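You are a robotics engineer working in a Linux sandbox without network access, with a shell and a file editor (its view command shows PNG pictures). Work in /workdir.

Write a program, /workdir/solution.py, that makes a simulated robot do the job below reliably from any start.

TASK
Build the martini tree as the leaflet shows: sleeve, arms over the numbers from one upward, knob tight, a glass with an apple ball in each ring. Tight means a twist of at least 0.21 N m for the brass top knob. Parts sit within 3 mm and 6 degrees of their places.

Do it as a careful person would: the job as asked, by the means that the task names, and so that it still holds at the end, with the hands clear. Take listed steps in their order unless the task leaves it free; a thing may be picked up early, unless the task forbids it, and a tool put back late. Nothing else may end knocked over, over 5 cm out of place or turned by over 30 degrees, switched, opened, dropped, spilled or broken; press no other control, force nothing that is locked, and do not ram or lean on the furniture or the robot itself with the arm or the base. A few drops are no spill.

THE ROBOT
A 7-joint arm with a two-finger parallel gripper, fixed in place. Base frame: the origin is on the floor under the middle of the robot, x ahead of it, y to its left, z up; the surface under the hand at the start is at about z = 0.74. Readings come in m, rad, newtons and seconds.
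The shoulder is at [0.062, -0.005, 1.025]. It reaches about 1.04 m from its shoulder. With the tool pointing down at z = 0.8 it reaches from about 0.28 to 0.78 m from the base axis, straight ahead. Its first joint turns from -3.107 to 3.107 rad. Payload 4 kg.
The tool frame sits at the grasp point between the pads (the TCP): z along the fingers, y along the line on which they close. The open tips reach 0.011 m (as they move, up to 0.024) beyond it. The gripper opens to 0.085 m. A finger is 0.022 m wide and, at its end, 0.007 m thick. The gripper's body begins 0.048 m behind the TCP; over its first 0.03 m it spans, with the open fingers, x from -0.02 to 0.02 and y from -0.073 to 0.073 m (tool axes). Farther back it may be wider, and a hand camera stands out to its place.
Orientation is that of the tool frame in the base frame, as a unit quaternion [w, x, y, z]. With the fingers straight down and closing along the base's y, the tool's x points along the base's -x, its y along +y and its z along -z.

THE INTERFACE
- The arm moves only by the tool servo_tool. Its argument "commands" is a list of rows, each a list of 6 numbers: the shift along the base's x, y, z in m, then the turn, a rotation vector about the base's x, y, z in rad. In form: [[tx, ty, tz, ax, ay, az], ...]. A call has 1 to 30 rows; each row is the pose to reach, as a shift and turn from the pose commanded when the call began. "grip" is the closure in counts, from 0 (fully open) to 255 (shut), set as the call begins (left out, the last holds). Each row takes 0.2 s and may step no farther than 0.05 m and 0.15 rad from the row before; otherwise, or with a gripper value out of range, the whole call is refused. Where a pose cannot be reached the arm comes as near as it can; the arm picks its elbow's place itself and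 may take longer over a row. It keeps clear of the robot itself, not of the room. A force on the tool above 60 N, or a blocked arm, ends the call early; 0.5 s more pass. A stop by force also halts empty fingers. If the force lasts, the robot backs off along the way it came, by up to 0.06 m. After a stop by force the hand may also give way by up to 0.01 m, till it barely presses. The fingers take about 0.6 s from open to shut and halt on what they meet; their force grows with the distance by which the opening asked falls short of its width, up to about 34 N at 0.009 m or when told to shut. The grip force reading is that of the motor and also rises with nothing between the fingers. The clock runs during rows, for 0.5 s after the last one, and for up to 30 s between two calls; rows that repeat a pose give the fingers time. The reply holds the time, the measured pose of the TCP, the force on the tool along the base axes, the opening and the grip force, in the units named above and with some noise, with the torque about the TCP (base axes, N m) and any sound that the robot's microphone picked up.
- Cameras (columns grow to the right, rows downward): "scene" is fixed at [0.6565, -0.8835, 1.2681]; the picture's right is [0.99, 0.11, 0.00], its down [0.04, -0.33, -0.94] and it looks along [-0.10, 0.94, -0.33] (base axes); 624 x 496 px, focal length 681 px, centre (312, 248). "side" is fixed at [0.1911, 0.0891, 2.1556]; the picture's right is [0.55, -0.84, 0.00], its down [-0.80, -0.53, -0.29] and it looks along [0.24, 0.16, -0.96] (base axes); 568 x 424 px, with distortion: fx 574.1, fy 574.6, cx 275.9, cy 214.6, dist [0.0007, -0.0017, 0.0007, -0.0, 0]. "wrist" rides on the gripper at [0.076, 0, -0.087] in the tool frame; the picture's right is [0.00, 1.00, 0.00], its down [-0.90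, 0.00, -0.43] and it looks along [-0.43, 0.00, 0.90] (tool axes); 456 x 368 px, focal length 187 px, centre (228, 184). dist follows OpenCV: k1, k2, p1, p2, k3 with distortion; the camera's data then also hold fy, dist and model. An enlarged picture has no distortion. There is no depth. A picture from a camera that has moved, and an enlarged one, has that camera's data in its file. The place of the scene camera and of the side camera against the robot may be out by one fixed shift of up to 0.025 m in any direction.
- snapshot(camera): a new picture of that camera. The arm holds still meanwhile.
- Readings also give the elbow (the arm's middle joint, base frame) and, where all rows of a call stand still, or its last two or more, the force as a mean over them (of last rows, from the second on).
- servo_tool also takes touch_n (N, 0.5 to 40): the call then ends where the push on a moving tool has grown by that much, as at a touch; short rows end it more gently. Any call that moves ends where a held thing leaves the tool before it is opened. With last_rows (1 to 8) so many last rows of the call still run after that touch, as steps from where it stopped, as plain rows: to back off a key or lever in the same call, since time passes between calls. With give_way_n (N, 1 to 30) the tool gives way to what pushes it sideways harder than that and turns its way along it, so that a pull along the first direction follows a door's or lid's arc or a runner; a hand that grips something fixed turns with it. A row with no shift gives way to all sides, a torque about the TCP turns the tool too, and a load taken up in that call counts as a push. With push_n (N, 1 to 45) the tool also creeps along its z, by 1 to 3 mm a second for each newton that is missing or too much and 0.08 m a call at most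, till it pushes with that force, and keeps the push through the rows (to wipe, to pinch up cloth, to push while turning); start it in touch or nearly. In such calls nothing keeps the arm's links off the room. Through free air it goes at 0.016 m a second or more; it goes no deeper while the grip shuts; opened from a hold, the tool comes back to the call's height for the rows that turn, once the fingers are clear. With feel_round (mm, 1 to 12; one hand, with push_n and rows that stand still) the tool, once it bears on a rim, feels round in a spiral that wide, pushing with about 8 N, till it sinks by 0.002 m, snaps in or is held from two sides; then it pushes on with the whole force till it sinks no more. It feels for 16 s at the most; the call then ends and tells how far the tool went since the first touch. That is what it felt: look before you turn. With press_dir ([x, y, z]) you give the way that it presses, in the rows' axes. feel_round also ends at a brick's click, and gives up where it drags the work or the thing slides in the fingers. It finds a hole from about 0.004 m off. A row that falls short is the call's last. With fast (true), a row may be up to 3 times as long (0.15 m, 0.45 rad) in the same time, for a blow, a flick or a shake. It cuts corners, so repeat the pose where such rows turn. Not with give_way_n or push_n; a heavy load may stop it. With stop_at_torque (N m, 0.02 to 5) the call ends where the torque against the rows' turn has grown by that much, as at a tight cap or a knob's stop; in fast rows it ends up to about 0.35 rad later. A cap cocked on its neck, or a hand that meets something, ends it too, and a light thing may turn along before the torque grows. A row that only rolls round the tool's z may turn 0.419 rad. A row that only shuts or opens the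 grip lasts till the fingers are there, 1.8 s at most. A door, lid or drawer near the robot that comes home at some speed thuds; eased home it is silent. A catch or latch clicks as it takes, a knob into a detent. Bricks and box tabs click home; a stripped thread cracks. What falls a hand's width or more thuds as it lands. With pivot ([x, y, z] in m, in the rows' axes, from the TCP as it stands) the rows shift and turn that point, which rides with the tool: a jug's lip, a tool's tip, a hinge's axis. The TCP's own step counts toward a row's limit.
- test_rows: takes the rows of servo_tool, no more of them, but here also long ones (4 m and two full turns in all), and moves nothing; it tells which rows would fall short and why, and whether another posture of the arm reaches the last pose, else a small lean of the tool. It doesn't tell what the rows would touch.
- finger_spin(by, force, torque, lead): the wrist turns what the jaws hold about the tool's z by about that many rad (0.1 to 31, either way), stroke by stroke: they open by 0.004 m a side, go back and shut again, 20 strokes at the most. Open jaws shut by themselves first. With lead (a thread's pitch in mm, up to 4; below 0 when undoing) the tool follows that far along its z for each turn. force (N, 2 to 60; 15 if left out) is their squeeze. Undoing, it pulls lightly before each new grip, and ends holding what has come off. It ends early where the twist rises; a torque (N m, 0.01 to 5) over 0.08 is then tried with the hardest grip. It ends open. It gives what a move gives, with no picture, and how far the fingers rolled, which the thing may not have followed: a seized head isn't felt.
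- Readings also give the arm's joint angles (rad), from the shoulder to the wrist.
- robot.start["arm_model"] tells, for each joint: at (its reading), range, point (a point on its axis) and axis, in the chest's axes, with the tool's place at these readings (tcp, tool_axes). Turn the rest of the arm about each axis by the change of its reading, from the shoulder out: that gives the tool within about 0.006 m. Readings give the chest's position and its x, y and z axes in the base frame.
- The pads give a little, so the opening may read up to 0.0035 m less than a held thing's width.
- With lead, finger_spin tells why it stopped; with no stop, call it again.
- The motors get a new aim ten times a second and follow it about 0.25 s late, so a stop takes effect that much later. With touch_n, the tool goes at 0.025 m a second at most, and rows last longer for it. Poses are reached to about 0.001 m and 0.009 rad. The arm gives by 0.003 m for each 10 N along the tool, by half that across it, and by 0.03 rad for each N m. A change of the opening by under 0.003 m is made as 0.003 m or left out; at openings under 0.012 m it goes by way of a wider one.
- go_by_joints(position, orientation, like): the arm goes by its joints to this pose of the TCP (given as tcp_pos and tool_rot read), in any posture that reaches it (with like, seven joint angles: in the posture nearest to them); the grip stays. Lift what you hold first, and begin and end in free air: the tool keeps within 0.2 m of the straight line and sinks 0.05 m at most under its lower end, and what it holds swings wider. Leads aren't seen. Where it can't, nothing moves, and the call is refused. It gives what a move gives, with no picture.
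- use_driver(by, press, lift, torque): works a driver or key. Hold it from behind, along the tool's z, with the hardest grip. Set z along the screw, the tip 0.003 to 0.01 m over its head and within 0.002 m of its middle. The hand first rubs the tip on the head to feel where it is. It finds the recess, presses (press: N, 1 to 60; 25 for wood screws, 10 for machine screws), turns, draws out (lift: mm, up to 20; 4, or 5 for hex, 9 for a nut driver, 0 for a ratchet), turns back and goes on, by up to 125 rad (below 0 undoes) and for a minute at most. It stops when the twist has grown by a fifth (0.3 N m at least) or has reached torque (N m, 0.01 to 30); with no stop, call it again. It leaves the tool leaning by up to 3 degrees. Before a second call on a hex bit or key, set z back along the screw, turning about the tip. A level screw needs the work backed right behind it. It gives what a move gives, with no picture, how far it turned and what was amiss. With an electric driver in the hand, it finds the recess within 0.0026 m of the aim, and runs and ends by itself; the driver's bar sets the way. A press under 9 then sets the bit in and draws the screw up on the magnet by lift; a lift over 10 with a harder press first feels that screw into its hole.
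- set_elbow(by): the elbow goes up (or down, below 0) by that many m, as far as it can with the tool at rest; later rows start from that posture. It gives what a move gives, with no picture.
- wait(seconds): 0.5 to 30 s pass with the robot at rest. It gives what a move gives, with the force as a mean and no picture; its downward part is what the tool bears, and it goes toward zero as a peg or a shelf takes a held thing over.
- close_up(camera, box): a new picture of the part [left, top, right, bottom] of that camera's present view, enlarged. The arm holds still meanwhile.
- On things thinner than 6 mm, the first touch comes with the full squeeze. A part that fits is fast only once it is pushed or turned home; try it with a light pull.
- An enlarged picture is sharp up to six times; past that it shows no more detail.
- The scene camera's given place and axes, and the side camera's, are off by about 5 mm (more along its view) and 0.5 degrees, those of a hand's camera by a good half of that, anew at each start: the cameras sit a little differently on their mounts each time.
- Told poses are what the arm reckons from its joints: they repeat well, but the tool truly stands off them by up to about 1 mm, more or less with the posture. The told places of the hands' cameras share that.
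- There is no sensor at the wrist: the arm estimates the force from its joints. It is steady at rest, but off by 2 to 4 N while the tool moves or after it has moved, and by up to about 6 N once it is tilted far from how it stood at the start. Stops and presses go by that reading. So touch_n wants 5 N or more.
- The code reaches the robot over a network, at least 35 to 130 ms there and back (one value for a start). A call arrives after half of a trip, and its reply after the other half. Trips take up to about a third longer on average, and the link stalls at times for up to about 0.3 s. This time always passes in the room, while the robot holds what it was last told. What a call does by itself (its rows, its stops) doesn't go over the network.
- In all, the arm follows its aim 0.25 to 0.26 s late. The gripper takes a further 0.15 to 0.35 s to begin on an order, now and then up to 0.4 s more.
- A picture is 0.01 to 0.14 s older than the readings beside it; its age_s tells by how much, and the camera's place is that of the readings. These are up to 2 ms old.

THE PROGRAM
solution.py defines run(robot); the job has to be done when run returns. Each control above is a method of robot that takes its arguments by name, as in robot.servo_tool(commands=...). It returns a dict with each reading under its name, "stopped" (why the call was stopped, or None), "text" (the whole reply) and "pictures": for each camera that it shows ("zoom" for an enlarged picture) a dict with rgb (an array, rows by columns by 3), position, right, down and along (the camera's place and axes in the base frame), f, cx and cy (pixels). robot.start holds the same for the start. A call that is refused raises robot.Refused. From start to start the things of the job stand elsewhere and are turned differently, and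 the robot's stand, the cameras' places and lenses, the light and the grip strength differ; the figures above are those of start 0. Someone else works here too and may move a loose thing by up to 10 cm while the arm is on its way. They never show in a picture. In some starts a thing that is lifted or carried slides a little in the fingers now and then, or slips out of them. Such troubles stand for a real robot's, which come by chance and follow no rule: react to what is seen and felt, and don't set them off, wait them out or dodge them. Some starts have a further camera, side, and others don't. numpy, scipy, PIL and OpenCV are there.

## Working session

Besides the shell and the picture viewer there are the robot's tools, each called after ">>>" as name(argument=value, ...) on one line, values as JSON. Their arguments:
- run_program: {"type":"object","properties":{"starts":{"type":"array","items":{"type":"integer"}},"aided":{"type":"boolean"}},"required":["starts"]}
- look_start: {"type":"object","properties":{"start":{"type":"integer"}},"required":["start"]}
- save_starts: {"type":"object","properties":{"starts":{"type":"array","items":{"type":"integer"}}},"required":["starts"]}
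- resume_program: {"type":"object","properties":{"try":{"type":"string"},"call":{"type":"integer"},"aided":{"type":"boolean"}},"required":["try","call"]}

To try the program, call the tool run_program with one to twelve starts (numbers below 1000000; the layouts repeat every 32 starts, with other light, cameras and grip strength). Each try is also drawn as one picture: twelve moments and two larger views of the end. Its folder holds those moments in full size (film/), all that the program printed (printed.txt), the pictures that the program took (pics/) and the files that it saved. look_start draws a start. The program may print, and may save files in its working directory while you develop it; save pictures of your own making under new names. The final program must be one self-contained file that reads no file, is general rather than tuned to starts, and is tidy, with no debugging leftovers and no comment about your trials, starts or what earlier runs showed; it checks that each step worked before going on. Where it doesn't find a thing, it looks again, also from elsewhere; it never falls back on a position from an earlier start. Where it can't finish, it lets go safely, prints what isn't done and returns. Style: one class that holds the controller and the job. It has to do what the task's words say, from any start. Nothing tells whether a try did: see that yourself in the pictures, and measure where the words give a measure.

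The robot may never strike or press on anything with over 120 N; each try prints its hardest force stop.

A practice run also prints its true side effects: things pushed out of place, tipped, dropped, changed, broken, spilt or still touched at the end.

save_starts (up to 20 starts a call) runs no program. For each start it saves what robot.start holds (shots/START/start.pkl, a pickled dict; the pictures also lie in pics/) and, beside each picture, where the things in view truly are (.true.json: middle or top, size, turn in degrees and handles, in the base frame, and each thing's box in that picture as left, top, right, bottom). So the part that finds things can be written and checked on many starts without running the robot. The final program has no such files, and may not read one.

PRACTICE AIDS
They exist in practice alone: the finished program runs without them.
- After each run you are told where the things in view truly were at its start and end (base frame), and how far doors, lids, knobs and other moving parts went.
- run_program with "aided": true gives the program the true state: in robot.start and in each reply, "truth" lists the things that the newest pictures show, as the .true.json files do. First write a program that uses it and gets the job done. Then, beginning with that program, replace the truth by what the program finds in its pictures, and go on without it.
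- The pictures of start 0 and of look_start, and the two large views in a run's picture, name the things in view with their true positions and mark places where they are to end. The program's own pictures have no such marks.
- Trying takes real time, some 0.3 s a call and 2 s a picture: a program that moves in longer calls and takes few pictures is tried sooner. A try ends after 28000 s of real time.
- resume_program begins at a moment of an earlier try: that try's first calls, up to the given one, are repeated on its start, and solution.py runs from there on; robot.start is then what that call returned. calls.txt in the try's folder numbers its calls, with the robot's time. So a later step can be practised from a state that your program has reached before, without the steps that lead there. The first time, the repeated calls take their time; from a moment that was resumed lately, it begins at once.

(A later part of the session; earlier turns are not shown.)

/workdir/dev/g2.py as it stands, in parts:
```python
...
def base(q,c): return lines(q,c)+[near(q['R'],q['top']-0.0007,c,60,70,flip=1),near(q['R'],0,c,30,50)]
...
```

>>> run_program(starts=[119,121,122,124,125,126,128,129,131,132], aided=false)

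```text
start 119: the program ran to its end; ended at 1433 s after 835 calls; force stops 0; side effects: none; picture: runs/050_start119/film.png
truly, at the start (base frame, m): martini tree base middle [0.493, 0.234, 0.858], turned 89.0 degrees; long brass sleeve middle [0.436, 0.412, 0.783], turned -82.0 degrees; brass tree arm middle [0.19, 0.343, 0.762], turned 133.0 degrees; tasting glass middle [0.909, 0.141, 0.782], turned -8.0 degrees; apple ball middle [0.557, 0.0, 0.759], turned 125.0 degrees; brass tree arm middle [0.236, 0.385, 0.762], turned 133.0 degrees; tasting glass middle [0.547, 0.107, 0.763], turned 54.0 degrees; apple ball middle [0.684, 0.229, 0.751], turned -113.0 degrees; brass tree arm middle [0.281, 0.427, 0.762], turned 133.0 degrees; tasting glass middle [0.594, 0.042, 0.79], turned -45.0 degrees; apple ball middle [0.683, -0.107, 0.751], turned 38.0 degrees; brass tree arm middle [0.326, 0.47, 0.762], turned 133.0 degrees; tasting glass middle [0.756, 0.145, 0.79], turned -68.0 degrees; apple ball middle [0.548, -0.103, 0.751], turned -138.0 degrees; brass tree arm middle [0.372, 0.512, 0.762], turned 133.0 degrees; tasting glass middle [0.718, 0.039, 0.79], turned -45.0 degrees
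truly, at the end (base frame, m): martini tree base middle [0.493, 0.234, 0.858], turned 89.0 degrees; long brass sleeve middle [0.493, 0.234, 0.789], turned -74.0 degrees; brass tree arm middle [0.54, 0.233, 0.838], turned -2.0 degrees; tasting glass middle [0.423, 0.187, 0.885], turned -25.0 degrees; apple ball middle [0.521, 0.314, 0.851], turned 150.0 degrees; brass tree arm middle [0.506, 0.189, 0.95], turned -74.0 degrees; tasting glass middle [0.517, 0.153, 0.912], turned -119.0 degrees; apple ball middle [0.425, 0.285, 0.88], turned -92.0 degrees; brass tree arm middle [0.454, 0.208, 0.922], turned -146.0 degrees; tasting glass middle [0.578, 0.232, 0.801], turned -150.0 degrees; apple ball middle [0.423, 0.187, 0.908], turned 73.0 degrees; brass tree arm middle [0.455, 0.263, 0.894], turned 143.0 degrees; tasting glass middle [0.425, 0.285, 0.857], turned -98.0 degrees; apple ball middle [0.578, 0.232, 0.824], turned -161.0 degrees; brass tree arm middle [0.508, 0.279, 0.866], turned 71.0 degrees; tasting glass middle [0.521, 0.314, 0.828], turned 26.0 degrees
Trying again: the fingers did not close on the glass.
The martini tree is built.

start 121: the program ran to its end; ended at 1404 s after 837 calls; force stops 0; side effects: none; picture: runs/050_start121/film.png
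truly, at the start (base frame, m): martini tree base middle [0.552, 0.257, 0.858], turned -3.0 degrees; long brass sleeve middle [0.42, 0.272, 0.754], turned -139.0 degrees; brass tree arm middle [0.189, 0.381, 0.764], turned 113.0 degrees; tasting glass middle [0.785, 0.15, 0.79], turned -44.0 degrees; apple ball middle [0.591, -0.016, 0.759], turned 175.0 degrees; brass tree arm middle [0.304, 0.393, 0.762], turned 135.0 degrees; tasting glass middle [0.726, 0.089, 0.79], turned -44.0 degrees; apple ball middle [0.683, -0.052, 0.759], turned 58.0 degrees; brass tree arm middle [0.348, 0.437, 0.762], turned 135.0 degrees; tasting glass middle [0.612, 0.102, 0.763], turned -133.0 degrees; apple ball middle [0.732, -0.017, 0.759], turned 135.0 degrees; brass tree arm middle [0.392, 0.481, 0.762], turned 135.0 degrees; tasting glass middle [0.891, 0.088, 0.79], turned -56.0 degrees; apple ball middle [0.684, 0.017, 0.762], turned 55.0 degrees; brass tree arm middle [0.436, 0.524, 0.762], turned 135.0 degrees; tasting glass middle [0.791, 0.027, 0.79], turned -44.0 degrees
truly, at the end (base frame, m): martini tree base middle [0.551, 0.257, 0.858], turned -3.0 degrees; long brass sleeve middle [0.552, 0.256, 0.789], turned -166.0 degrees; brass tree arm middle [0.506, 0.244, 0.95], turned -165.0 degrees; tasting glass middle [0.605, 0.322, 0.857], turned -91.0 degrees; apple ball middle [0.47, 0.235, 0.935], turned -148.0 degrees; brass tree arm middle [0.549, 0.209, 0.838], turned -93.0 degrees; tasting glass middle [0.63, 0.226, 0.828], turned -36.0 degrees; apple ball middle [0.506, 0.328, 0.907], turned 99.0 degrees; brass tree arm middle [0.596, 0.24, 0.866], turned -21.0 degrees; tasting glass middle [0.505, 0.327, 0.884], turned 107.0 degrees; apple ball middle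 [0.605, 0.322, 0.88], turned 146.0 degrees; brass tree arm middle [0.526, 0.296, 0.922], turned 123.0 degrees; tasting glass middle [0.47, 0.235, 0.912], turned -90.0 degrees; apple ball middle [0.547, 0.172, 0.824], turned 65.0 degrees; brass tree arm middle [0.581, 0.293, 0.894], turned 51.0 degrees; tasting glass middle [0.546, 0.172, 0.801], turned 90.0 degrees
Trying again: stopped in row 5: the held thing left the tool.
Trying again: the glass has slid in the fingers.
The martini tree is built.

start 122: the program ran to its end; ended at 1149 s after 664 calls; force stops 0; side effects: none; picture: runs/050_start122/film.png
truly, at the start (base frame, m): martini tree base middle [0.494, 0.254, 0.858], turned -73.0 degrees; long brass sleeve middle [0.433, 0.432, 0.754], turned 45.0 degrees; brass tree arm middle [0.139, 0.35, 0.762], turned 162.0 degrees; tasting glass middle [0.684, 0.202, 0.79], turned -45.0 degrees; apple ball middle [0.546, -0.029, 0.759], turned -69.0 degrees; brass tree arm middle [0.194, 0.437, 0.762], turned 133.0 degrees; tasting glass middle [0.624, 0.141, 0.79], turned -45.0 degrees; apple ball middle [0.592, -0.047, 0.762], turned -45.0 degrees; brass tree arm middle [0.24, 0.479, 0.762], turned 133.0 degrees; tasting glass middle [0.564, 0.08, 0.79], turned -45.0 degrees; apple ball middle [0.629, -0.028, 0.759], turned -61.0 degrees; brass tree arm middle [0.285, 0.521, 0.762], turned 133.0 degrees; tasting glass middle [0.789, 0.129, 0.79], turned 148.0 degrees; apple ball middle [0.67, 0.012, 0.759], turned 118.0 degrees; brass tree arm middle [0.364, 0.639, 0.759], turned 59.0 degrees; tasting glass middle [0.688, 0.078, 0.79], turned -45.0 degrees
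truly, at the end (base frame, m): martini tree base middle [0.494, 0.254, 0.858], turned -73.0 degrees; long brass sleeve middle [0.494, 0.253, 0.789], turned 52.0 degrees; brass tree arm middle [0.448, 0.24, 0.838], turned -164.0 degrees; tasting glass middle [0.545, 0.321, 0.885], turned -72.0 degrees; apple ball middle [0.412, 0.23, 0.824], turned -159.0 degrees; brass tree arm middle [0.522, 0.292, 0.922], turned 53.0 degrees; tasting glass middle [0.493, 0.169, 0.829], turned 93.0 degrees; apple ball middle [0.574, 0.226, 0.88], turned -16.0 degrees; brass tree arm middle [0.493, 0.206, 0.866], turned -91.0 degrees; tasting glass middle [0.574, 0.226, 0.857], turned -41.0 degrees; apple ball middle [0.545, 0.321, 0.908], turned -21.0 degrees; brass tree arm middle [0.539, 0.238, 0.894], turned -19.0 degrees; tasting glass middle [0.446, 0.323, 0.913], turned 75.0 degrees; apple ball middle [0.493, 0.169, 0.852], turned 135.0 degrees; brass tree arm middle [0.467, 0.293, 0.95], turned 125.0 degrees; tasting glass middle [0.412, 0.23, 0.801], turned 48.0 degrees
The martini tree is built.

start 124: the program ran to its end; ended at 1273 s after 710 calls; force stops 0; side effects: none; picture: runs/050_start124/film.png
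truly, at the start (base frame, m): martini tree base middle [0.54, 0.311, 0.858], turned -80.0 degrees; long brass sleeve middle [0.264, 0.349, 0.783], turned -93.0 degrees; brass tree arm middle [0.143, 0.423, 0.762], turned 134.0 degrees; tasting glass middle [0.714, 0.233, 0.79], turned -45.0 degrees; apple ball middle [0.512, 0.072, 0.759], turned 157.0 degrees; brass tree arm middle [0.239, 0.446, 0.762], turned 141.0 degrees; tasting glass middle [0.654, 0.173, 0.79], turned -45.0 degrees; apple ball middle [0.574, 0.03, 0.759], turned -45.0 degrees; brass tree arm middle [0.278, 0.494, 0.762], turned 141.0 degrees; tasting glass middle [0.594, 0.113, 0.79], turned -45.0 degrees; apple ball middle [0.63, -0.037, 0.759], turned 159.0 degrees; brass tree arm middle [0.317, 0.542, 0.762], turned 141.0 degrees; tasting glass middle [0.854, 0.232, 0.782], turned 64.0 degrees; apple ball middle [0.643, 0.016, 0.759], turned -140.0 degrees; brass tree arm middle [0.363, 0.682, 0.754], turned 123.0 degrees; tasting glass middle [0.718, 0.11, 0.79], turned -45.0 degrees
truly, at the end (base frame, m): martini tree base middle [0.54, 0.311, 0.858], turned -80.0 degrees; long brass sleeve middle [0.541, 0.311, 0.789], turned -171.0 degrees; brass tree arm middle [0.533, 0.264, 0.866], turned -99.0 degrees; tasting glass middle [0.6, 0.372, 0.885], turned 6.0 degrees; apple ball middle [0.6, 0.372, 0.908], turned -166.0 degrees; brass tree arm middle [0.583, 0.29, 0.894], turned -26.0 degrees; tasting glass middle [0.616, 0.274, 0.857], turned -51.0 degrees; apple ball middle [0.457, 0.297, 0.823], turned -87.0 degrees; brass tree arm middle [0.518, 0.353, 0.95], turned 118.0 degrees; tasting glass middle [0.528, 0.227, 0.828], turned 6.0 degrees; apple ball middle [0.501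, 0.386, 0.936], turned -156.0 degrees; brass tree arm middle [0.573, 0.345, 0.922], turned 45.0 degrees; tasting glass middle [0.501, 0.386, 0.913], turned -2.0 degrees; apple ball middle [0.616, 0.274, 0.88], turned -118.0 degrees; brass tree arm middle [0.494, 0.303, 0.838], turned -171.0 degrees; tasting glass middle [0.457, 0.297, 0.8], turned 24.0 degrees
The martini tree is built.

start 125: the program ran to its end; ended at 1170 s after 657 calls; force stops 0; side effects: none; picture: runs/050_start125/film.png
truly, at the start (base frame, m): martini tree base middle [0.581, 0.279, 0.858], turned -94.0 degrees; long brass sleeve middle [0.421, 0.421, 0.783], turned -46.0 degrees; brass tree arm middle [0.217, 0.367, 0.762], turned 134.0 degrees; tasting glass middle [0.884, 0.225, 0.782], turned -7.0 degrees; apple ball middle [0.706, -0.044, 0.759], turned 39.0 degrees; brass tree arm middle [0.262, 0.41, 0.762], turned 134.0 degrees; tasting glass middle [0.689, 0.119, 0.79], turned -43.0 degrees; apple ball middle [0.613, -0.027, 0.759], turned -43.0 degrees; brass tree arm middle [0.307, 0.453, 0.762], turned 134.0 degrees; tasting glass middle [0.63, 0.058, 0.79], turned -43.0 degrees; apple ball middle [0.63, -0.066, 0.759], turned -115.0 degrees; brass tree arm middle [0.351, 0.496, 0.762], turned 134.0 degrees; tasting glass middle [0.882, 0.09, 0.782], turned -161.0 degrees; apple ball middle [0.67, -0.045, 0.759], turned 43.0 degrees; brass tree arm middle [0.396, 0.539, 0.762], turned 134.0 degrees; tasting glass middle [0.754, 0.058, 0.79], turned -43.0 degrees
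truly, at the end (base frame, m): martini tree base middle [0.581, 0.279, 0.858], turned -94.0 degrees; long brass sleeve middle [0.581, 0.279, 0.789], turned -40.0 degrees; brass tree arm middle [0.57, 0.325, 0.95], turned 104.0 degrees; tasting glass middle [0.561, 0.362, 0.913], turned -70.0 degrees; apple ball middle [0.561, 0.362, 0.936], turned 81.0 degrees; brass tree arm middle [0.621, 0.305, 0.922], turned 32.0 degrees; tasting glass middle [0.549, 0.201, 0.829], turned 11.0 degrees; apple ball middle [0.549, 0.201, 0.852], turned 24.0 degrees; brass tree arm middle [0.534, 0.283, 0.838], turned 176.0 degrees; tasting glass middle [0.496, 0.286, 0.801], turned 17.0 degrees; apple ball middle [0.653, 0.325, 0.907], turned -94.0 degrees; brass tree arm middle [0.564, 0.235, 0.866], turned -112.0 degrees; tasting glass middle [0.653, 0.324, 0.884], turned -103.0 degrees; apple ball middle [0.647, 0.225, 0.88], turned 69.0 degrees; brass tree arm middle [0.618, 0.249, 0.894], turned -40.0 degrees; tasting glass middle [0.647, 0.225, 0.857], turned -1.0 degrees
The martini tree is built.

start 126: the program ran to its end; ended at 1317 s after 699 calls; force stops 0; side effects: none; picture: runs/050_start126/film.png
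truly, at the start (base frame, m): martini tree base middle [0.546, -0.182, 0.858], turned -88.0 degrees; long brass sleeve middle [0.589, -0.057, 0.783], turned 36.0 degrees; brass tree arm middle [0.289, 0.038, 0.76], turned 89.0 degrees; tasting glass middle [0.671, -0.592, 0.782], turned -85.0 degrees; apple ball middle [0.312, -0.428, 0.759], turned -92.0 degrees; brass tree arm middle [0.393, 0.063, 0.762], turned 90.0 degrees; tasting glass middle [0.47, -0.443, 0.79], turned -92.0 degrees; apple ball middle [0.311, -0.483, 0.759], turned -92.0 degrees; brass tree arm middle [0.455, 0.063, 0.762], turned 90.0 degrees; tasting glass middle [0.593, -0.352, 0.763], turned -12.0 degrees; apple ball middle [0.353, -0.542, 0.759], turned -176.0 degrees; brass tree arm middle [0.517, 0.063, 0.762], turned 90.0 degrees; tasting glass middle [0.559, -0.603, 0.782], turned 80.0 degrees; apple ball middle [0.296, -0.557, 0.759], turned 30.0 degrees; brass tree arm middle [0.596, 0.056, 0.762], turned -100.0 degrees; tasting glass middle [0.467, -0.533, 0.79], turned -92.0 degrees
truly, at the end (base frame, m): martini tree base middle [0.546, -0.182, 0.858], turned -88.0 degrees; long brass sleeve middle [0.546, -0.182, 0.789], turned 37.0 degrees; brass tree arm middle [0.499, -0.183, 0.838], turned -178.0 degrees; tasting glass middle [0.613, -0.13, 0.884], turned -128.0 degrees; apple ball middle [0.522, -0.263, 0.852], turned -73.0 degrees; brass tree arm middle [0.53, -0.137, 0.95], turned 109.0 degrees; tasting glass middle [0.522, -0.263, 0.829], turned -43.0 degrees; apple ball middle [0.616, -0.23, 0.88], turned -59.0 degrees; brass tree arm middle [0.584, -0.153, 0.922], turned 37.0 degrees; tasting glass middle [0.517, -0.102, 0.913], turned 166.0 degrees; apple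 ball middle [0.461, -0.184, 0.823], turned 135.0 degrees; brass tree arm middle [0.533, -0.227, 0.866], turned -107.0 degrees; tasting glass middle [0.616, -0.23, 0.857], turned 174.0 degrees; apple ball middle [0.517, -0.102, 0.936], turned 77.0 degrees; brass tree arm middle [0.585, -0.209, 0.894], turned -35.0 degrees; tasting glass middle [0.461, -0.184, 0.8], turned 47.0 degrees
The martini tree is built.

start 128: the program ran to its end; ended at 1152 s after 664 calls; force stops 0; side effects: none; picture: runs/050_start128/film.png
truly, at the start (base frame, m): martini tree base middle [0.484, 0.395, 0.858], turned -18.0 degrees; long brass sleeve middle [0.357, 0.507, 0.783], turned -107.0 degrees; brass tree arm middle [0.197, 0.457, 0.762], turned 142.0 degrees; tasting glass middle [0.725, 0.288, 0.79], turned -49.0 degrees; apple ball middle [0.625, 0.02, 0.759], turned 128.0 degrees; brass tree arm middle [0.235, 0.506, 0.762], turned 142.0 degrees; tasting glass middle [0.662, 0.232, 0.79], turned -49.0 degrees; apple ball middle [0.669, 0.098, 0.762], turned 29.0 degrees; brass tree arm middle [0.273, 0.555, 0.762], turned 142.0 degrees; tasting glass middle [0.598, 0.176, 0.79], turned -49.0 degrees; apple ball middle [0.524, 0.148, 0.759], turned 39.0 degrees; brass tree arm middle [0.312, 0.604, 0.762], turned 142.0 degrees; tasting glass middle [0.825, 0.225, 0.79], turned 10.0 degrees; apple ball middle [0.567, 0.112, 0.759], turned -59.0 degrees; brass tree arm middle [0.343, 0.674, 0.762], turned 151.0 degrees; tasting glass middle [0.721, 0.164, 0.79], turned -49.0 degrees
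truly, at the end (base frame, m): martini tree base middle [0.484, 0.395, 0.858], turned -18.0 degrees; long brass sleeve middle [0.484, 0.395, 0.789], turned -108.0 degrees; brass tree arm middle [0.522, 0.423, 0.894], turned 36.0 degrees; tasting glass middle [0.553, 0.445, 0.856], turned -39.0 degrees; apple ball middle [0.399, 0.395, 0.936], turned 161.0 degrees; brass tree arm middle [0.469, 0.44, 0.922], turned 108.0 degrees; tasting glass middle [0.458, 0.476, 0.885], turned -68.0 degrees; apple ball middle [0.457, 0.315, 0.824], turned 14.0 degrees; brass tree arm middle [0.437, 0.395, 0.95], turned 180.0 degrees; tasting glass middle [0.552, 0.346, 0.829], turned -44.0 degrees; apple ball middle [0.552, 0.345, 0.852], turned 25.0 degrees; brass tree arm middle [0.522, 0.367, 0.866], turned -36.0 degrees; tasting glass middle [0.399, 0.395, 0.913], turned -67.0 degrees; apple ball middle [0.458, 0.476, 0.908], turned -43.0 degrees; brass tree arm middle [0.469, 0.35, 0.838], turned -108.0 degrees; tasting glass middle [0.457, 0.315, 0.801], turned 47.0 degrees
The martini tree is built.

start 129: the program ran to its end; ended at 1287 s after 705 calls; force stops 0; side effects: none; picture: runs/050_start129/film.png
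truly, at the start (base frame, m): martini tree base middle [0.476, -0.147, 0.858], turned 37.0 degrees; long brass sleeve middle [0.43, 0.059, 0.783], turned 36.0 degrees; brass tree arm middle [0.331, 0.174, 0.762], turned 82.0 degrees; tasting glass middle [0.565, -0.335, 0.79], turned -86.0 degrees; apple ball middle [0.297, -0.286, 0.751], turned -137.0 degrees; brass tree arm middle [0.392, 0.165, 0.762], turned 82.0 degrees; tasting glass middle [0.48, -0.342, 0.79], turned -86.0 degrees; apple ball middle [0.34, -0.476, 0.759], turned 134.0 degrees; brass tree arm middle [0.453, 0.156, 0.762], turned 82.0 degrees; tasting glass middle [0.395, -0.348, 0.79], turned -86.0 degrees; apple ball middle [0.478, -0.509, 0.751], turned 66.0 degrees; brass tree arm middle [0.515, 0.147, 0.762], turned 82.0 degrees; tasting glass middle [0.67, -0.431, 0.782], turned 17.0 degrees; apple ball middle [0.31, -0.418, 0.759], turned 102.0 degrees; brass tree arm middle [0.643, 0.171, 0.759], turned 127.0 degrees; tasting glass middle [0.487, -0.431, 0.79], turned -86.0 degrees
truly, at the end (base frame, m): martini tree base middle [0.476, -0.147, 0.858], turned 37.0 degrees; long brass sleeve middle [0.476, -0.147, 0.789], turned 163.0 degrees; brass tree arm middle [0.505, -0.185, 0.838], turned -53.0 degrees; tasting glass middle [0.395, -0.123, 0.885], turned -82.0 degrees; apple ball middle [0.556, -0.119, 0.851], turned -81.0 degrees; brass tree arm middle [0.431, -0.134, 0.922], turned 164.0 degrees; tasting glass middle [0.528, -0.215, 0.8], turned 142.0 degrees; apple ball middle [0.528, -0.215, 0.823], turned 117.0 degrees; brass tree arm middle [0.475, -0.1, 0.894], turned 91.0 degrees; tasting glass middle [0.556, -0.119, 0.828], turned -26.0 degrees; apple ball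 middle [0.474, -0.062, 0.88], turned 128.0 degrees; brass tree arm middle [0.521, -0.131, 0.866], turned 19.0 degrees; tasting glass middle [0.429, -0.216, 0.913], turned 147.0 degrees; apple ball middle [0.395, -0.123, 0.908], turned 83.0 degrees; brass tree arm middle [0.45, -0.186, 0.95], turned -125.0 degrees; tasting glass middle [0.474, -0.063, 0.857], turned -54.0 degrees
The martini tree is built.

start 131: the program ran to its end; ended at 1331 s after 738 calls; force stops 0; side effects: none; picture: runs/050_start131/film.png
truly, at the start (base frame, m): martini tree base middle [0.492, 0.282, 0.858], turned -90.0 degrees; long brass sleeve middle [0.323, 0.409, 0.783], turned 16.0 degrees; brass tree arm middle [0.107, 0.416, 0.762], turned 112.0 degrees; tasting glass middle [0.809, 0.213, 0.782], turned -19.0 degrees; apple ball middle [0.498, 0.023, 0.759], turned -46.0 degrees; brass tree arm middle [0.188, 0.443, 0.762], turned 131.0 degrees; tasting glass middle [0.652, 0.27, 0.763], turned 3.0 degrees; apple ball middle [0.607, 0.01, 0.759], turned 179.0 degrees; brass tree arm middle [0.235, 0.484, 0.762], turned 131.0 degrees; tasting glass middle [0.557, 0.067, 0.79], turned -46.0 degrees; apple ball middle [0.57, -0.016, 0.759], turned 180.0 degrees; brass tree arm middle [0.282, 0.524, 0.762], turned 131.0 degrees; tasting glass middle [0.742, 0.122, 0.79], turned -46.0 degrees; apple ball middle [0.591, -0.086, 0.759], turned 50.0 degrees; brass tree arm middle [0.337, 0.687, 0.754], turned -171.0 degrees; tasting glass middle [0.681, 0.062, 0.79], turned -46.0 degrees
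truly, at the end (base frame, m): martini tree base middle [0.492, 0.282, 0.858], turned -90.0 degrees; long brass sleeve middle [0.492, 0.282, 0.789], turned 36.0 degrees; brass tree arm middle [0.478, 0.237, 0.866], turned -108.0 degrees; tasting glass middle [0.56, 0.332, 0.885], turned 15.0 degrees; apple ball middle [0.56, 0.332, 0.908], turned -12.0 degrees; brass tree arm middle [0.53, 0.31, 0.922], turned 36.0 degrees; tasting glass middle [0.465, 0.363, 0.913], turned -50.0 degrees; apple ball middle [0.408, 0.282, 0.823], turned 140.0 degrees; brass tree arm middle [0.531, 0.255, 0.894], turned -36.0 degrees; tasting glass middle [0.408, 0.282, 0.801], turned -15.0 degrees; apple ball middle [0.465, 0.363, 0.936], turned -139.0 degrees; brass tree arm middle [0.477, 0.327, 0.95], turned 108.0 degrees; tasting glass middle [0.561, 0.233, 0.857], turned -1.0 degrees; apple ball middle [0.467, 0.201, 0.852], turned 99.0 degrees; brass tree arm middle [0.445, 0.282, 0.838], turned -180.0 degrees; tasting glass middle [0.467, 0.201, 0.829], turned -177.0 degrees
Trying again: found no free route.
The martini tree is built.

start 132: the program ran to its end; ended at 1319 s after 733 calls; force stops 0; side effects: none; picture: runs/050_start132/film.png
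truly, at the start (base frame, m): martini tree base middle [0.495, -0.014, 0.858], turned 132.0 degrees; long brass sleeve middle [0.443, 0.156, 0.783], turned 135.0 degrees; brass tree arm middle [0.297, 0.23, 0.762], turned -119.0 degrees; tasting glass middle [0.668, -0.334, 0.782], turned -169.0 degrees; apple ball middle [0.323, -0.169, 0.751], turned -21.0 degrees; brass tree arm middle [0.393, 0.263, 0.762], turned 90.0 degrees; tasting glass middle [0.502, -0.158, 0.763], turned 177.0 degrees; apple ball middle [0.328, -0.366, 0.759], turned -149.0 degrees; brass tree arm middle [0.455, 0.263, 0.762], turned 90.0 degrees; tasting glass middle [0.4, -0.24, 0.79], turned -90.0 degrees; apple ball middle [0.273, -0.302, 0.751], turned -82.0 degrees; brass tree arm middle [0.517, 0.263, 0.762], turned 90.0 degrees; tasting glass middle [0.57, -0.33, 0.79], turned -90.0 degrees; apple ball middle [0.377, -0.305, 0.759], turned -90.0 degrees; brass tree arm middle [0.629, 0.284, 0.76], turned 123.0 degrees; tasting glass middle [0.485, -0.33, 0.79], turned -90.0 degrees
truly, at the end (base frame, m): martini tree base middle [0.495, -0.014, 0.858], turned 132.0 degrees; long brass sleeve middle [0.495, -0.015, 0.789], turned 113.0 degrees; brass tree arm middle [0.448, -0.019, 0.894], turned -174.0 degrees; tasting glass middle [0.568, -0.058, 0.913], turned 112.0 degrees; apple ball middle [0.568, -0.057, 0.936], turned 16.0 degrees; brass tree arm middle [0.536, -0.038, 0.95], turned -31.0 degrees; tasting glass middle [0.411, -0.023, 0.857], turned 9.0 degrees; apple ball middle [0.411, -0.023, 0.88], turned -100.0 degrees; brass tree arm middle [0.485, -0.061, 0.922], turned -102.0 degrees; tasting glass middle [0.558, 0.042, 0.8], turned -33.0 degrees; apple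 ball middle [0.477, -0.097, 0.908], turned -24.0 degrees; brass tree arm middle [0.53, 0.017, 0.838], turned 42.0 degrees; tasting glass middle [0.477, -0.097, 0.885], turned -63.0 degrees; apple ball middle [0.558, 0.042, 0.823], turned 9.0 degrees; brass tree arm middle [0.476, 0.029, 0.866], turned 113.0 degrees; tasting glass middle [0.461, 0.064, 0.829], turned -62.0 degrees
The martini tree is built.
```

```bash
cd /workdir; export OMP_NUM_THREADS=1; cat dev/tops.py; python dev/tops.py 050; ls runs/050_start119 runs/050_start119/film; for d in runs/050_start*; do echo "== $d"; cat $d/printed.txt; grep -i "finger_spin" $d/calls.txt | cut -c1-400; done
```

```text
# tops.py PREFIX : the program's last enlarged picture of each try (its closing look at the tree) beside the last film frame
import sys,glob,cv2,numpy as np
ims=[]
for d in sorted(glob.glob(f'/workdir/runs/{sys.argv[1]}_*')):
    z=sorted(glob.glob(d+'/pics/*_zoom.png'),key=lambda f:int(f.split('/')[-1].split('_')[0]))[-2]
    a=cv2.imread(z); b=cv2.imread(sorted(glob.glob(d+'/film/*.png'))[-1]); b=cv2.resize(b,(b.shape[1]*368//b.shape[0],368),interpolation=cv2.INTER_AREA)
    im=np.hstack([a,b[:,b.shape[1]//2-220:b.shape[1]//2+220]]); cv2.putText(im,d.split('start')[-1],(4,26),0,0.9,(0,0,255),2); ims.append(im)
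while len(ims)%2: ims.append(ims[0]*0)
cv2.imwrite('/workdir/dev/t.png',np.vstack([np.hstack(ims[i:i+2]) for i in range(0,len(ims),2)]))
runs/050_start119:
calls.txt
film
film.png
pics
printed.txt
solution.py

runs/050_start119/film:
00_0s.png
01_475s.png
02_880s.png
03_995s.png
04_1086s.png
05_1172s.png
06_1275s.png
07_1325s.png
08_1357s.png
09_1374s.png
10_1405s.png
11_1433s.png
== runs/050_start119
Trying again: the fingers did not close on the glass.
The martini tree is built.
376 676.1 s finger_spin
378 738.0 s finger_spin
380 790.2 s finger_spin
== runs/050_start121
Trying again: stopped in row 5: the held thing left the tool.
Trying again: the glass has slid in the fingers.
The martini tree is built.
506 810.9 s finger_spin
508 885.4 s finger_spin
510 938.5 s finger_spin
== runs/050_start122
The martini tree is built.
336 561.9 s finger_spin
338 623.3 s finger_spin
340 676.8 s finger_spin
== runs/050_start124
The martini tree is built.
376 655.1 s finger_spin
378 716.2 s finger_spin
380 784.5 s finger_spin
== runs/050_start125
The martini tree is built.
331 577.6 s finger_spin
333 650.4 s finger_spin
335 689.3 s finger_spin
== runs/050_start126
The martini tree is built.
351 627.5 s finger_spin
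353 700.9 s finger_spin
355 763.9 s finger_spin
== runs/050_start128
The martini tree is built.
336 563.1 s finger_spin
338 635.5 s finger_spin
340 676.3 s finger_spin
== runs/050_start129
The martini tree is built.
368 646.0 s finger_spin
370 708.6 s finger_spin
372 775.2 s finger_spin
== runs/050_start131
Trying again: found no free route.
The martini tree is built.
379 663.2 s finger_spin
381 725.1 s finger_spin
383 792.4 s finger_spin
== runs/050_start132
The martini tree is built.
403 674.4 s finger_spin
405 737.0 s finger_spin
407 797.6 s finger_spin
```

View /workdir/dev/t.png

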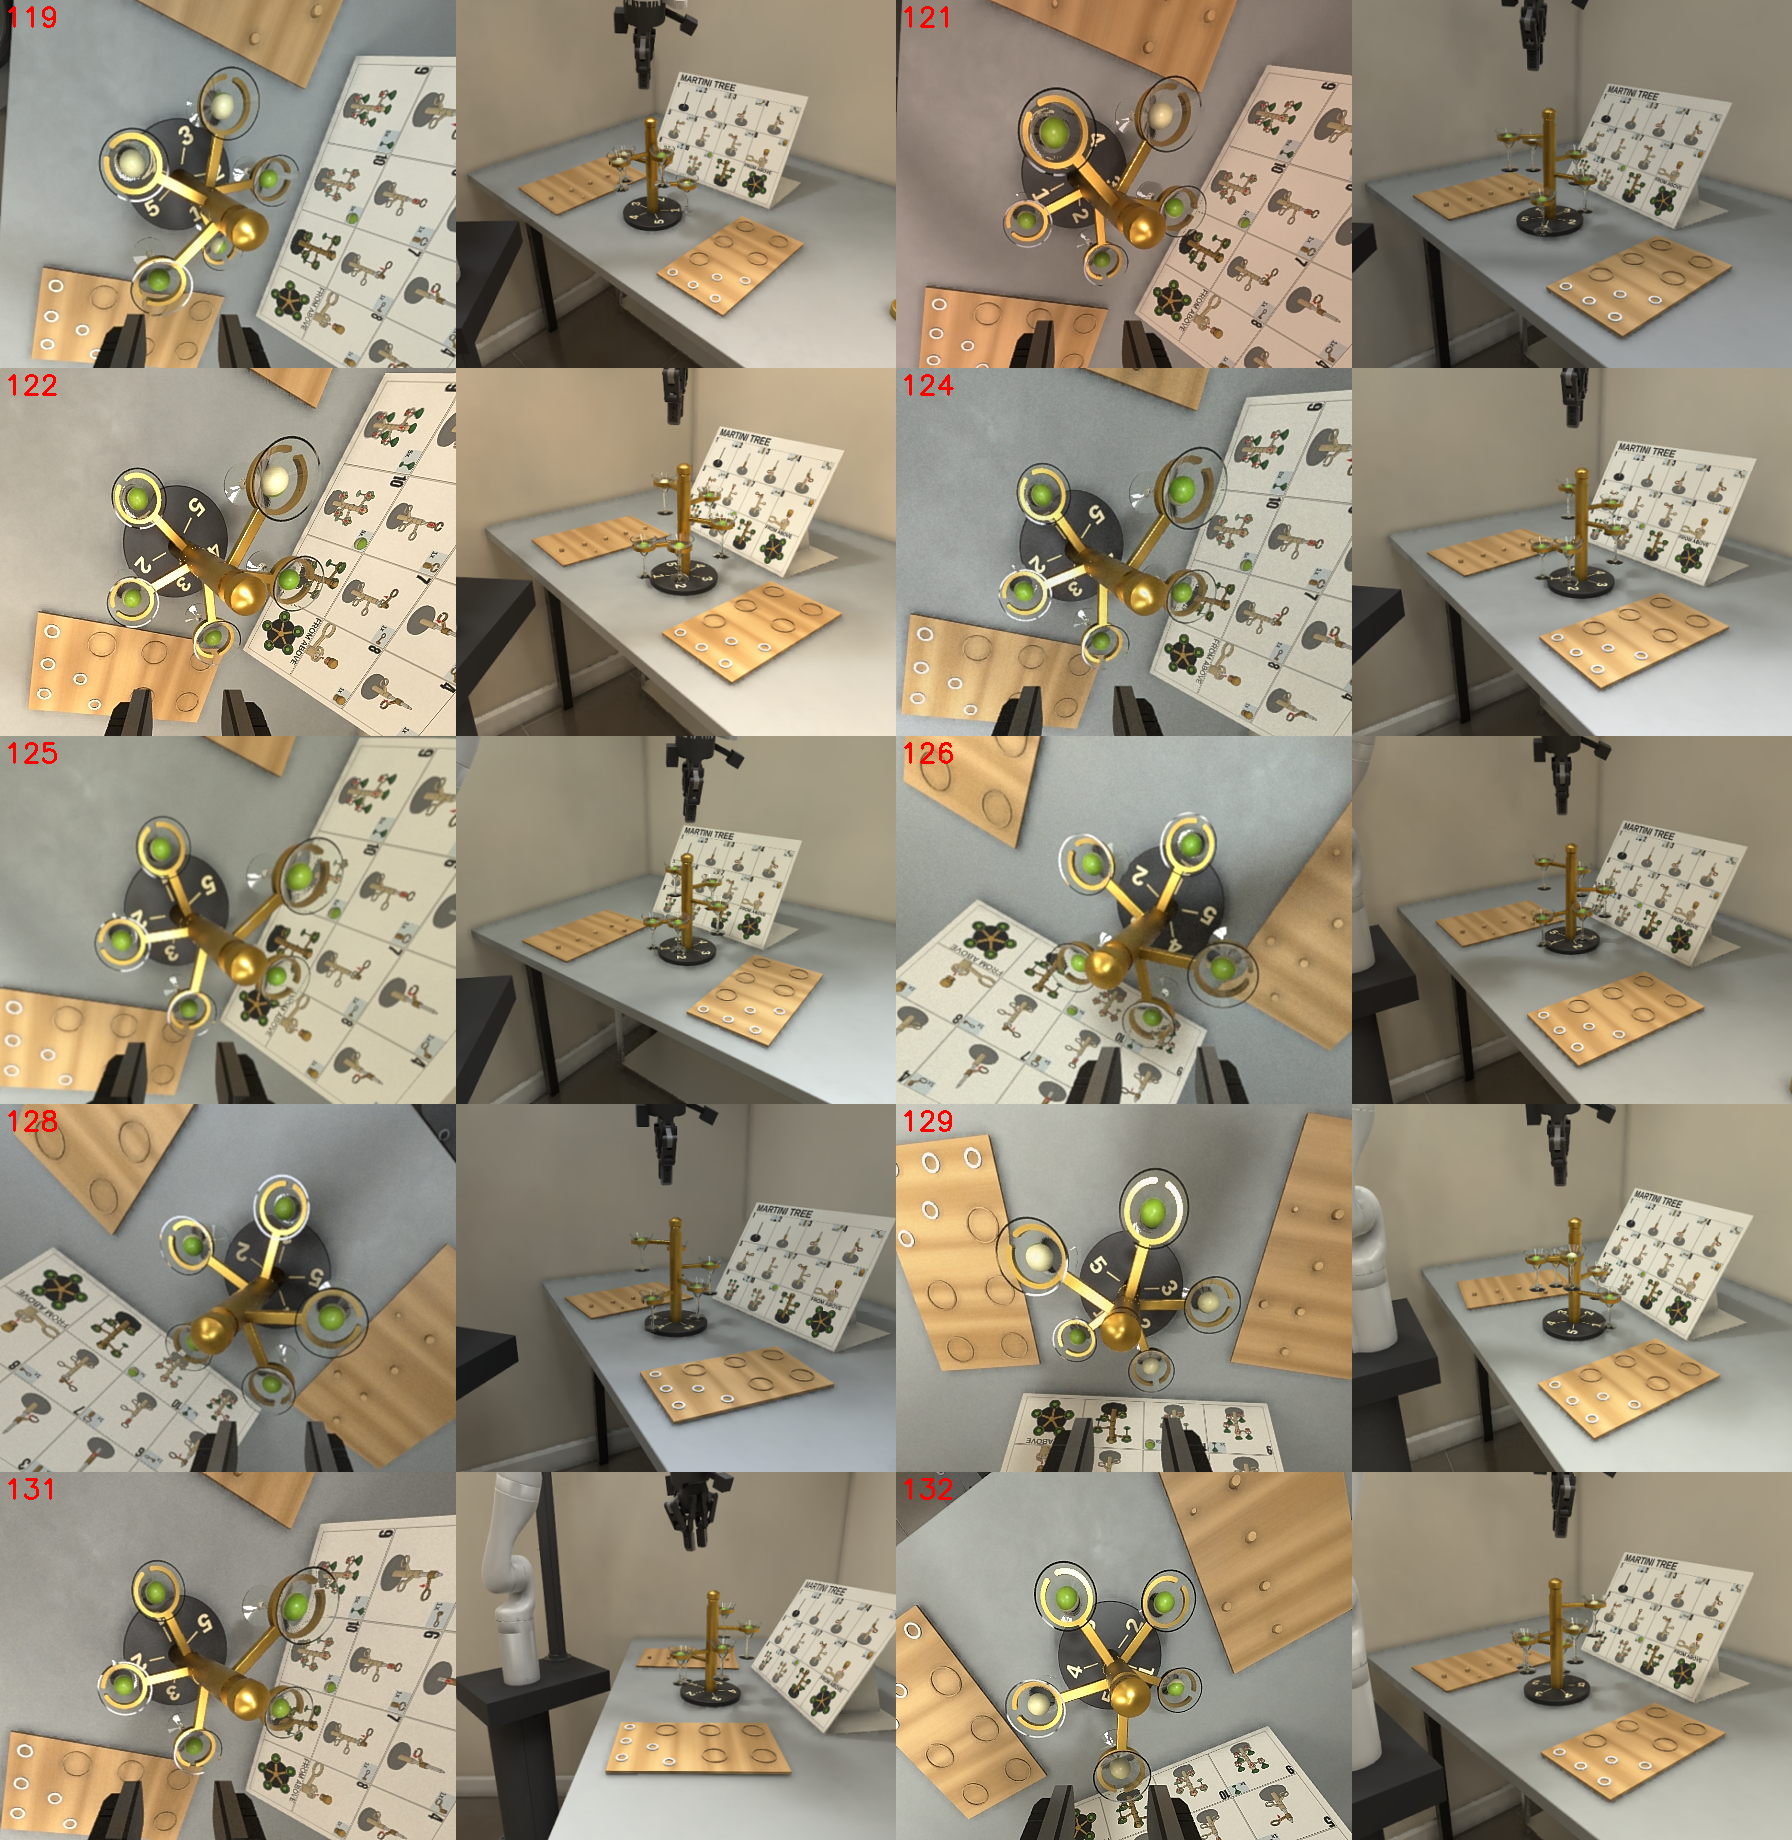

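```bash
cd /workdir; cat > /tmp/chk050.py <<'E'
import numpy as np
# base(x,y,yaw), sleeve, arms(x,y,z,yaw), glasses, balls -- copied from the run's truth lines
D={
119:((.493,.234,89),(.493,.234,.789),[(.54,.233,.838,-2),(.506,.189,.95,-74),(.454,.208,.922,-146),(.455,.263,.894,143),(.508,.279,.866,71)],[(.423,.187,.885),(.517,.153,.912),(.578,.232,.801),(.425,.285,.857),(.521,.314,.828)],[(.521,.314,.851),(.425,.285,.88),(.423,.187,.908),(.578,.232,.824)]),
121:((.551,.257,-3),(.552,.256,.789),[(.506,.244,.95,-165),(.549,.209,.838,-93),(.596,.24,.866,-21),(.526,.296,.922,123),(.581,.293,.894,51)],[(.605,.322,.857),(.63,.226,.828),(.505,.327,.884),(.47,.235,.912),(.546,.172,.801)],[(.47,.235,.935),(.506,.328,.907),(.605,.322,.88),(.547,.172,.824)]),
122:((.494,.254,-73),(.494,.253,.789),[(.448,.24,.838,-164),(.522,.292,.922,53),(.493,.206,.866,-91),(.539,.238,.894,-19),(.467,.293,.95,125)],[(.545,.321,.885),(.493,.169,.829),(.574,.226,.857),(.446,.323,.913),(.412,.23,.801)],[(.412,.23,.824),(.574,.226,.88),(.545,.321,.908),(.493,.169,.852)]),
124:((.54,.311,-80),(.541,.311,.789),[(.533,.264,.866,-99),(.583,.29,.894,-26),(.518,.353,.95,118),(.573,.345,.922,45),(.494,.303,.838,-171)],[(.6,.372,.885),(.616,.274,.857),(.528,.227,.828),(.501,.386,.913),(.457,.297,.8)],[(.6,.372,.908),(.457,.297,.823),(.501,.386,.936),(.616,.274,.88)]),
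125:((.581,.279,-94),(.581,.279,.789),[(.57,.325,.95,104),(.621,.305,.922,32),(.534,.283,.838,176),(.564,.235,.866,-112),(.618,.249,.894,-40)],[(.561,.362,.913),(.549,.201,.829),(.496,.286,.801),(.653,.324,.884),(.647,.225,.857)],[(.561,.362,.936),(.549,.201,.852),(.653,.325,.907),(.647,.225,.88)]),
126:((.546,-.182,-88),(.546,-.182,.789),[(.499,-.183,.838,-178),(.53,-.137,.95,109),(.584,-.153,.922,37),(.533,-.227,.866,-107),(.585,-.209,.894,-35)],[(.613,-.13,.884),(.522,-.263,.829),(.517,-.102,.913),(.616,-.23,.857),(.461,-.184,.8)],[(.522,-.263,.852),(.616,-.23,.88),(.461,-.184,.823),(.517,-.102,.936)]),
128:((.484,.395,-18),(.484,.395,.789),[(.522,.423,.894,36),(.469,.44,.922,108),(.437,.395,.95,180),(.522,.367,.866,-36),(.469,.35,.838,-108)],[(.553,.445,.856),(.458,.476,.885),(.552,.346,.829),(.399,.395,.913),(.457,.315,.801)],[(.399,.395,.936),(.457,.315,.824),(.552,.345,.852),(.458,.476,.908)]),
129:((.476,-.147,37),(.476,-.147,.789),[(.505,-.185,.838,-53),(.431,-.134,.922,164),(.475,-.1,.894,91),(.521,-.131,.866,19),(.45,-.186,.95,-125)],[(.395,-.123,.885),(.528,-.215,.8),(.556,-.119,.828),(.429,-.216,.913),(.474,-.063,.857)],[(.556,-.119,.851),(.528,-.215,.823),(.474,-.062,.88),(.395,-.123,.908)]),
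131:((.492,.282,-90),(.492,.282,.789),[(.478,.237,.866,-108),(.53,.31,.922,36),(.531,.255,.894,-36),(.477,.327,.95,108),(.445,.282,.838,-180)],[(.56,.332,.885),(.465,.363,.913),(.408,.282,.801),(.561,.233,.857),(.467,.201,.829)],[(.56,.332,.908),(.408,.282,.823),(.465,.363,.936),(.467,.201,.852)]),
132:((.495,-.014,132),(.495,-.015,.789),[(.448,-.019,.894,-174),(.536,-.038,.95,-31),(.485,-.061,.922,-102),(.53,.017,.838,42),(.476,.029,.866,113)],[(.568,-.058,.913),(.411,-.023,.857),(.558,.042,.8),(.477,-.097,.885),(.461,.064,.829)],[(.568,-.057,.936),(.411,-.023,.88),(.477,-.097,.908),(.558,.042,.823)]),
}
for s,(b,sl,A,G,B) in D.items():
    def place(k,r,z): a=np.radians(b[2]-90+72*k); return np.array([b[0]+r*np.cos(a),b[1]+r*np.sin(a),z+.028*k])
    A=sorted(A,key=lambda a:a[2]);G=sorted(G,key=lambda a:a[2])
    ea=max(np.linalg.norm(np.array(a[:3])-place(k,.0473,.838)) for k,a in enumerate(A))
    ey=max(abs((a[3]-(b[2]-90+72*k)+180)%360-180) for k,a in enumerate(A))
    eg=max(np.linalg.norm(np.array(g)-place(k,.085,.801)) for k,g in enumerate(G))
    eb=max(min(np.linalg.norm(np.array(x)-place(k,.085,.824)) for k in range(5)) for x in B)
    print(s,f"sleeve {1e3*np.hypot(sl[0]-b[0],sl[1]-b[1]):.1f} mm; arms {1e3*ea:.1f} mm {ey} deg; glasses {1e3*eg:.1f} mm; balls {1e3*eb:.1f} mm")
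E
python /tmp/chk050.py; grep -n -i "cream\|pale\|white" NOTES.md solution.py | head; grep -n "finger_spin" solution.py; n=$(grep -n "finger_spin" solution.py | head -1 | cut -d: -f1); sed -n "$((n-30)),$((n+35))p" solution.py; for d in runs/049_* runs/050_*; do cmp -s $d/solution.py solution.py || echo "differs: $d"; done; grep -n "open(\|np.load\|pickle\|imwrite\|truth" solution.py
```

```text
119 sleeve 0.0 mm; arms 1.2 mm 1 deg; glasses 1.8 mm; balls 1.8 mm
121 sleeve 1.4 mm; arms 1.0 mm 0 deg; glasses 1.7 mm; balls 1.7 mm
122 sleeve 1.0 mm; arms 0.8 mm 1 deg; glasses 1.1 mm; balls 1.1 mm
124 sleeve 1.0 mm; arms 0.6 mm 1 deg; glasses 1.4 mm; balls 1.4 mm
125 sleeve 0.0 mm; arms 0.9 mm 0 deg; glasses 1.1 mm; balls 1.4 mm
126 sleeve 0.0 mm; arms 0.7 mm 1 deg; glasses 1.4 mm; balls 1.4 mm
128 sleeve 0.0 mm; arms 0.4 mm 0 deg; glasses 1.2 mm; balls 1.1 mm
129 sleeve 0.0 mm; arms 1.2 mm 1 deg; glasses 1.9 mm; balls 1.3 mm
131 sleeve 0.0 mm; arms 1.1 mm 0 deg; glasses 1.3 mm; balls 1.4 mm
132 sleeve 1.0 mm; arms 0.8 mm 1 deg; glasses 1.6 mm; balls 1.3 mm
1823:            stopped = self.read(self.robot.finger_spin(by=31, lead=PITCH_MM, torque=1.35 * TIGHT)) or ""

    def stack(self, plan):
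        """Guides the held sleeve or arm down the rod."""
        self.come_over_rod(plan)
        self.thread(plan.seat, SHOULDER - carry(plan.seat, cloud(self.held.kind))[:, 2].min())
        if self.lower(plan.seat, -0.001, 10) > 0.003 and self.lower(plan.seat, -0.001, 20) > 0.008:
            raise Mishap(f"the {self.held.kind} sticks on the rod")

    def screw_on(self, plan):
        """Sets the held knob on the stud and turns it tight."""
        self.come_over_rod(plan)
        for attempt in range(8):
            aim = pose(0.0007 * attempt ** 0.5 * heading(2.4 * attempt)) @ plan.seat
            self.lower(aim, 0.004)
            self.look_at_hand()
            if self.lower(aim, -0.009, 6, 0.003) < 0.0055:
                return self.tighten(plan)
        raise Mishap("the knob does not go on the stud")

    def twist(self):
        """Turns the knob on a little with the hardest grip and tells the twist: the torque that letting go ends."""
        self.set_opening(0)
        self.move(self.tool @ turn("z", 0.12))
        wound = self.reply["torque"][2]
        self.set_opening(self.held.width + SLACK["knob"])
        return wound - self.reply["torque"][2]

    def tighten(self, plan):
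        """Spins the knob between the fingers down the stud until it is tight on the arms."""
        for _ in range(6):
            stopped = self.read(self.robot.finger_spin(by=31, lead=PITCH_MM, torque=1.35 * TIGHT)) or ""
            self.way_out = lifted(self.tool, 0.05)
            if stopped:
                break
            self.slide(lifted(self.tool, -self.height_over(self.rest("knob", plan.goal.number))), touch=8)
        self.tight = "rose to the torque" in stopped or any(self.twist() > 1.1 * TIGHT for _ in range(3))

    def hang(self, plan):
        """Lowers the held glass, foot first, through an arm's ring."""
        arm = self.part_on_tree("arm", plan.goal.number)
        view = self.close_up(carry(arm.pose, circle(RING_OUTER, 0, RING_AT)[:, :3]))
        if self.is_gone(arm, [view], (0.002, 0.002, 0.0003), 0.003, guesses=arm.pose @ PLAY):
            self.disc = None
            raise Mishap("the ring is not where it was")
        seat = self.seats("glass", plan.goal.number)[plan.index]
        self.thread(seat, GLASS_WAIST, lookout=self.tool)  # its faint foot does not show against the ring
        self.settle(plan)

    def settle(self, plan):
        """Sets the held glass upright into the ring round its stem; it is not drawn out again: its foot may catch."""
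        seat = min(self.seats("glass", plan.goal.number), key=lambda seat: norm(self.over(seat, 0) - self.tool))
        with suppress(Mishap):
            self.lower(seat, 0.012, 5)
            self.look_at_hand()
        with suppress(Mishap):
            if self.lower(seat, 0, 5, 0.004) > 0.004:
                self.lower(seat, 0, 7, 0.004)

    def fill(self, plan):
        """Brings the held ball into the mouth of a glass."""
        glass = self.part_on_tree("glass", plan.goal.number)
        if self.is_gone(glass, [self.close_up(surface(glass))], (0.002, 0.002, 0.001)):
            self.disc = None
            raise Mishap("the glass is not where it was")
        seat = self.seats("ball", plan.goal.number)[plan.index]
        if all(self.lower(seat, 0, force) > 0.003 for force in (5, 7)):
```

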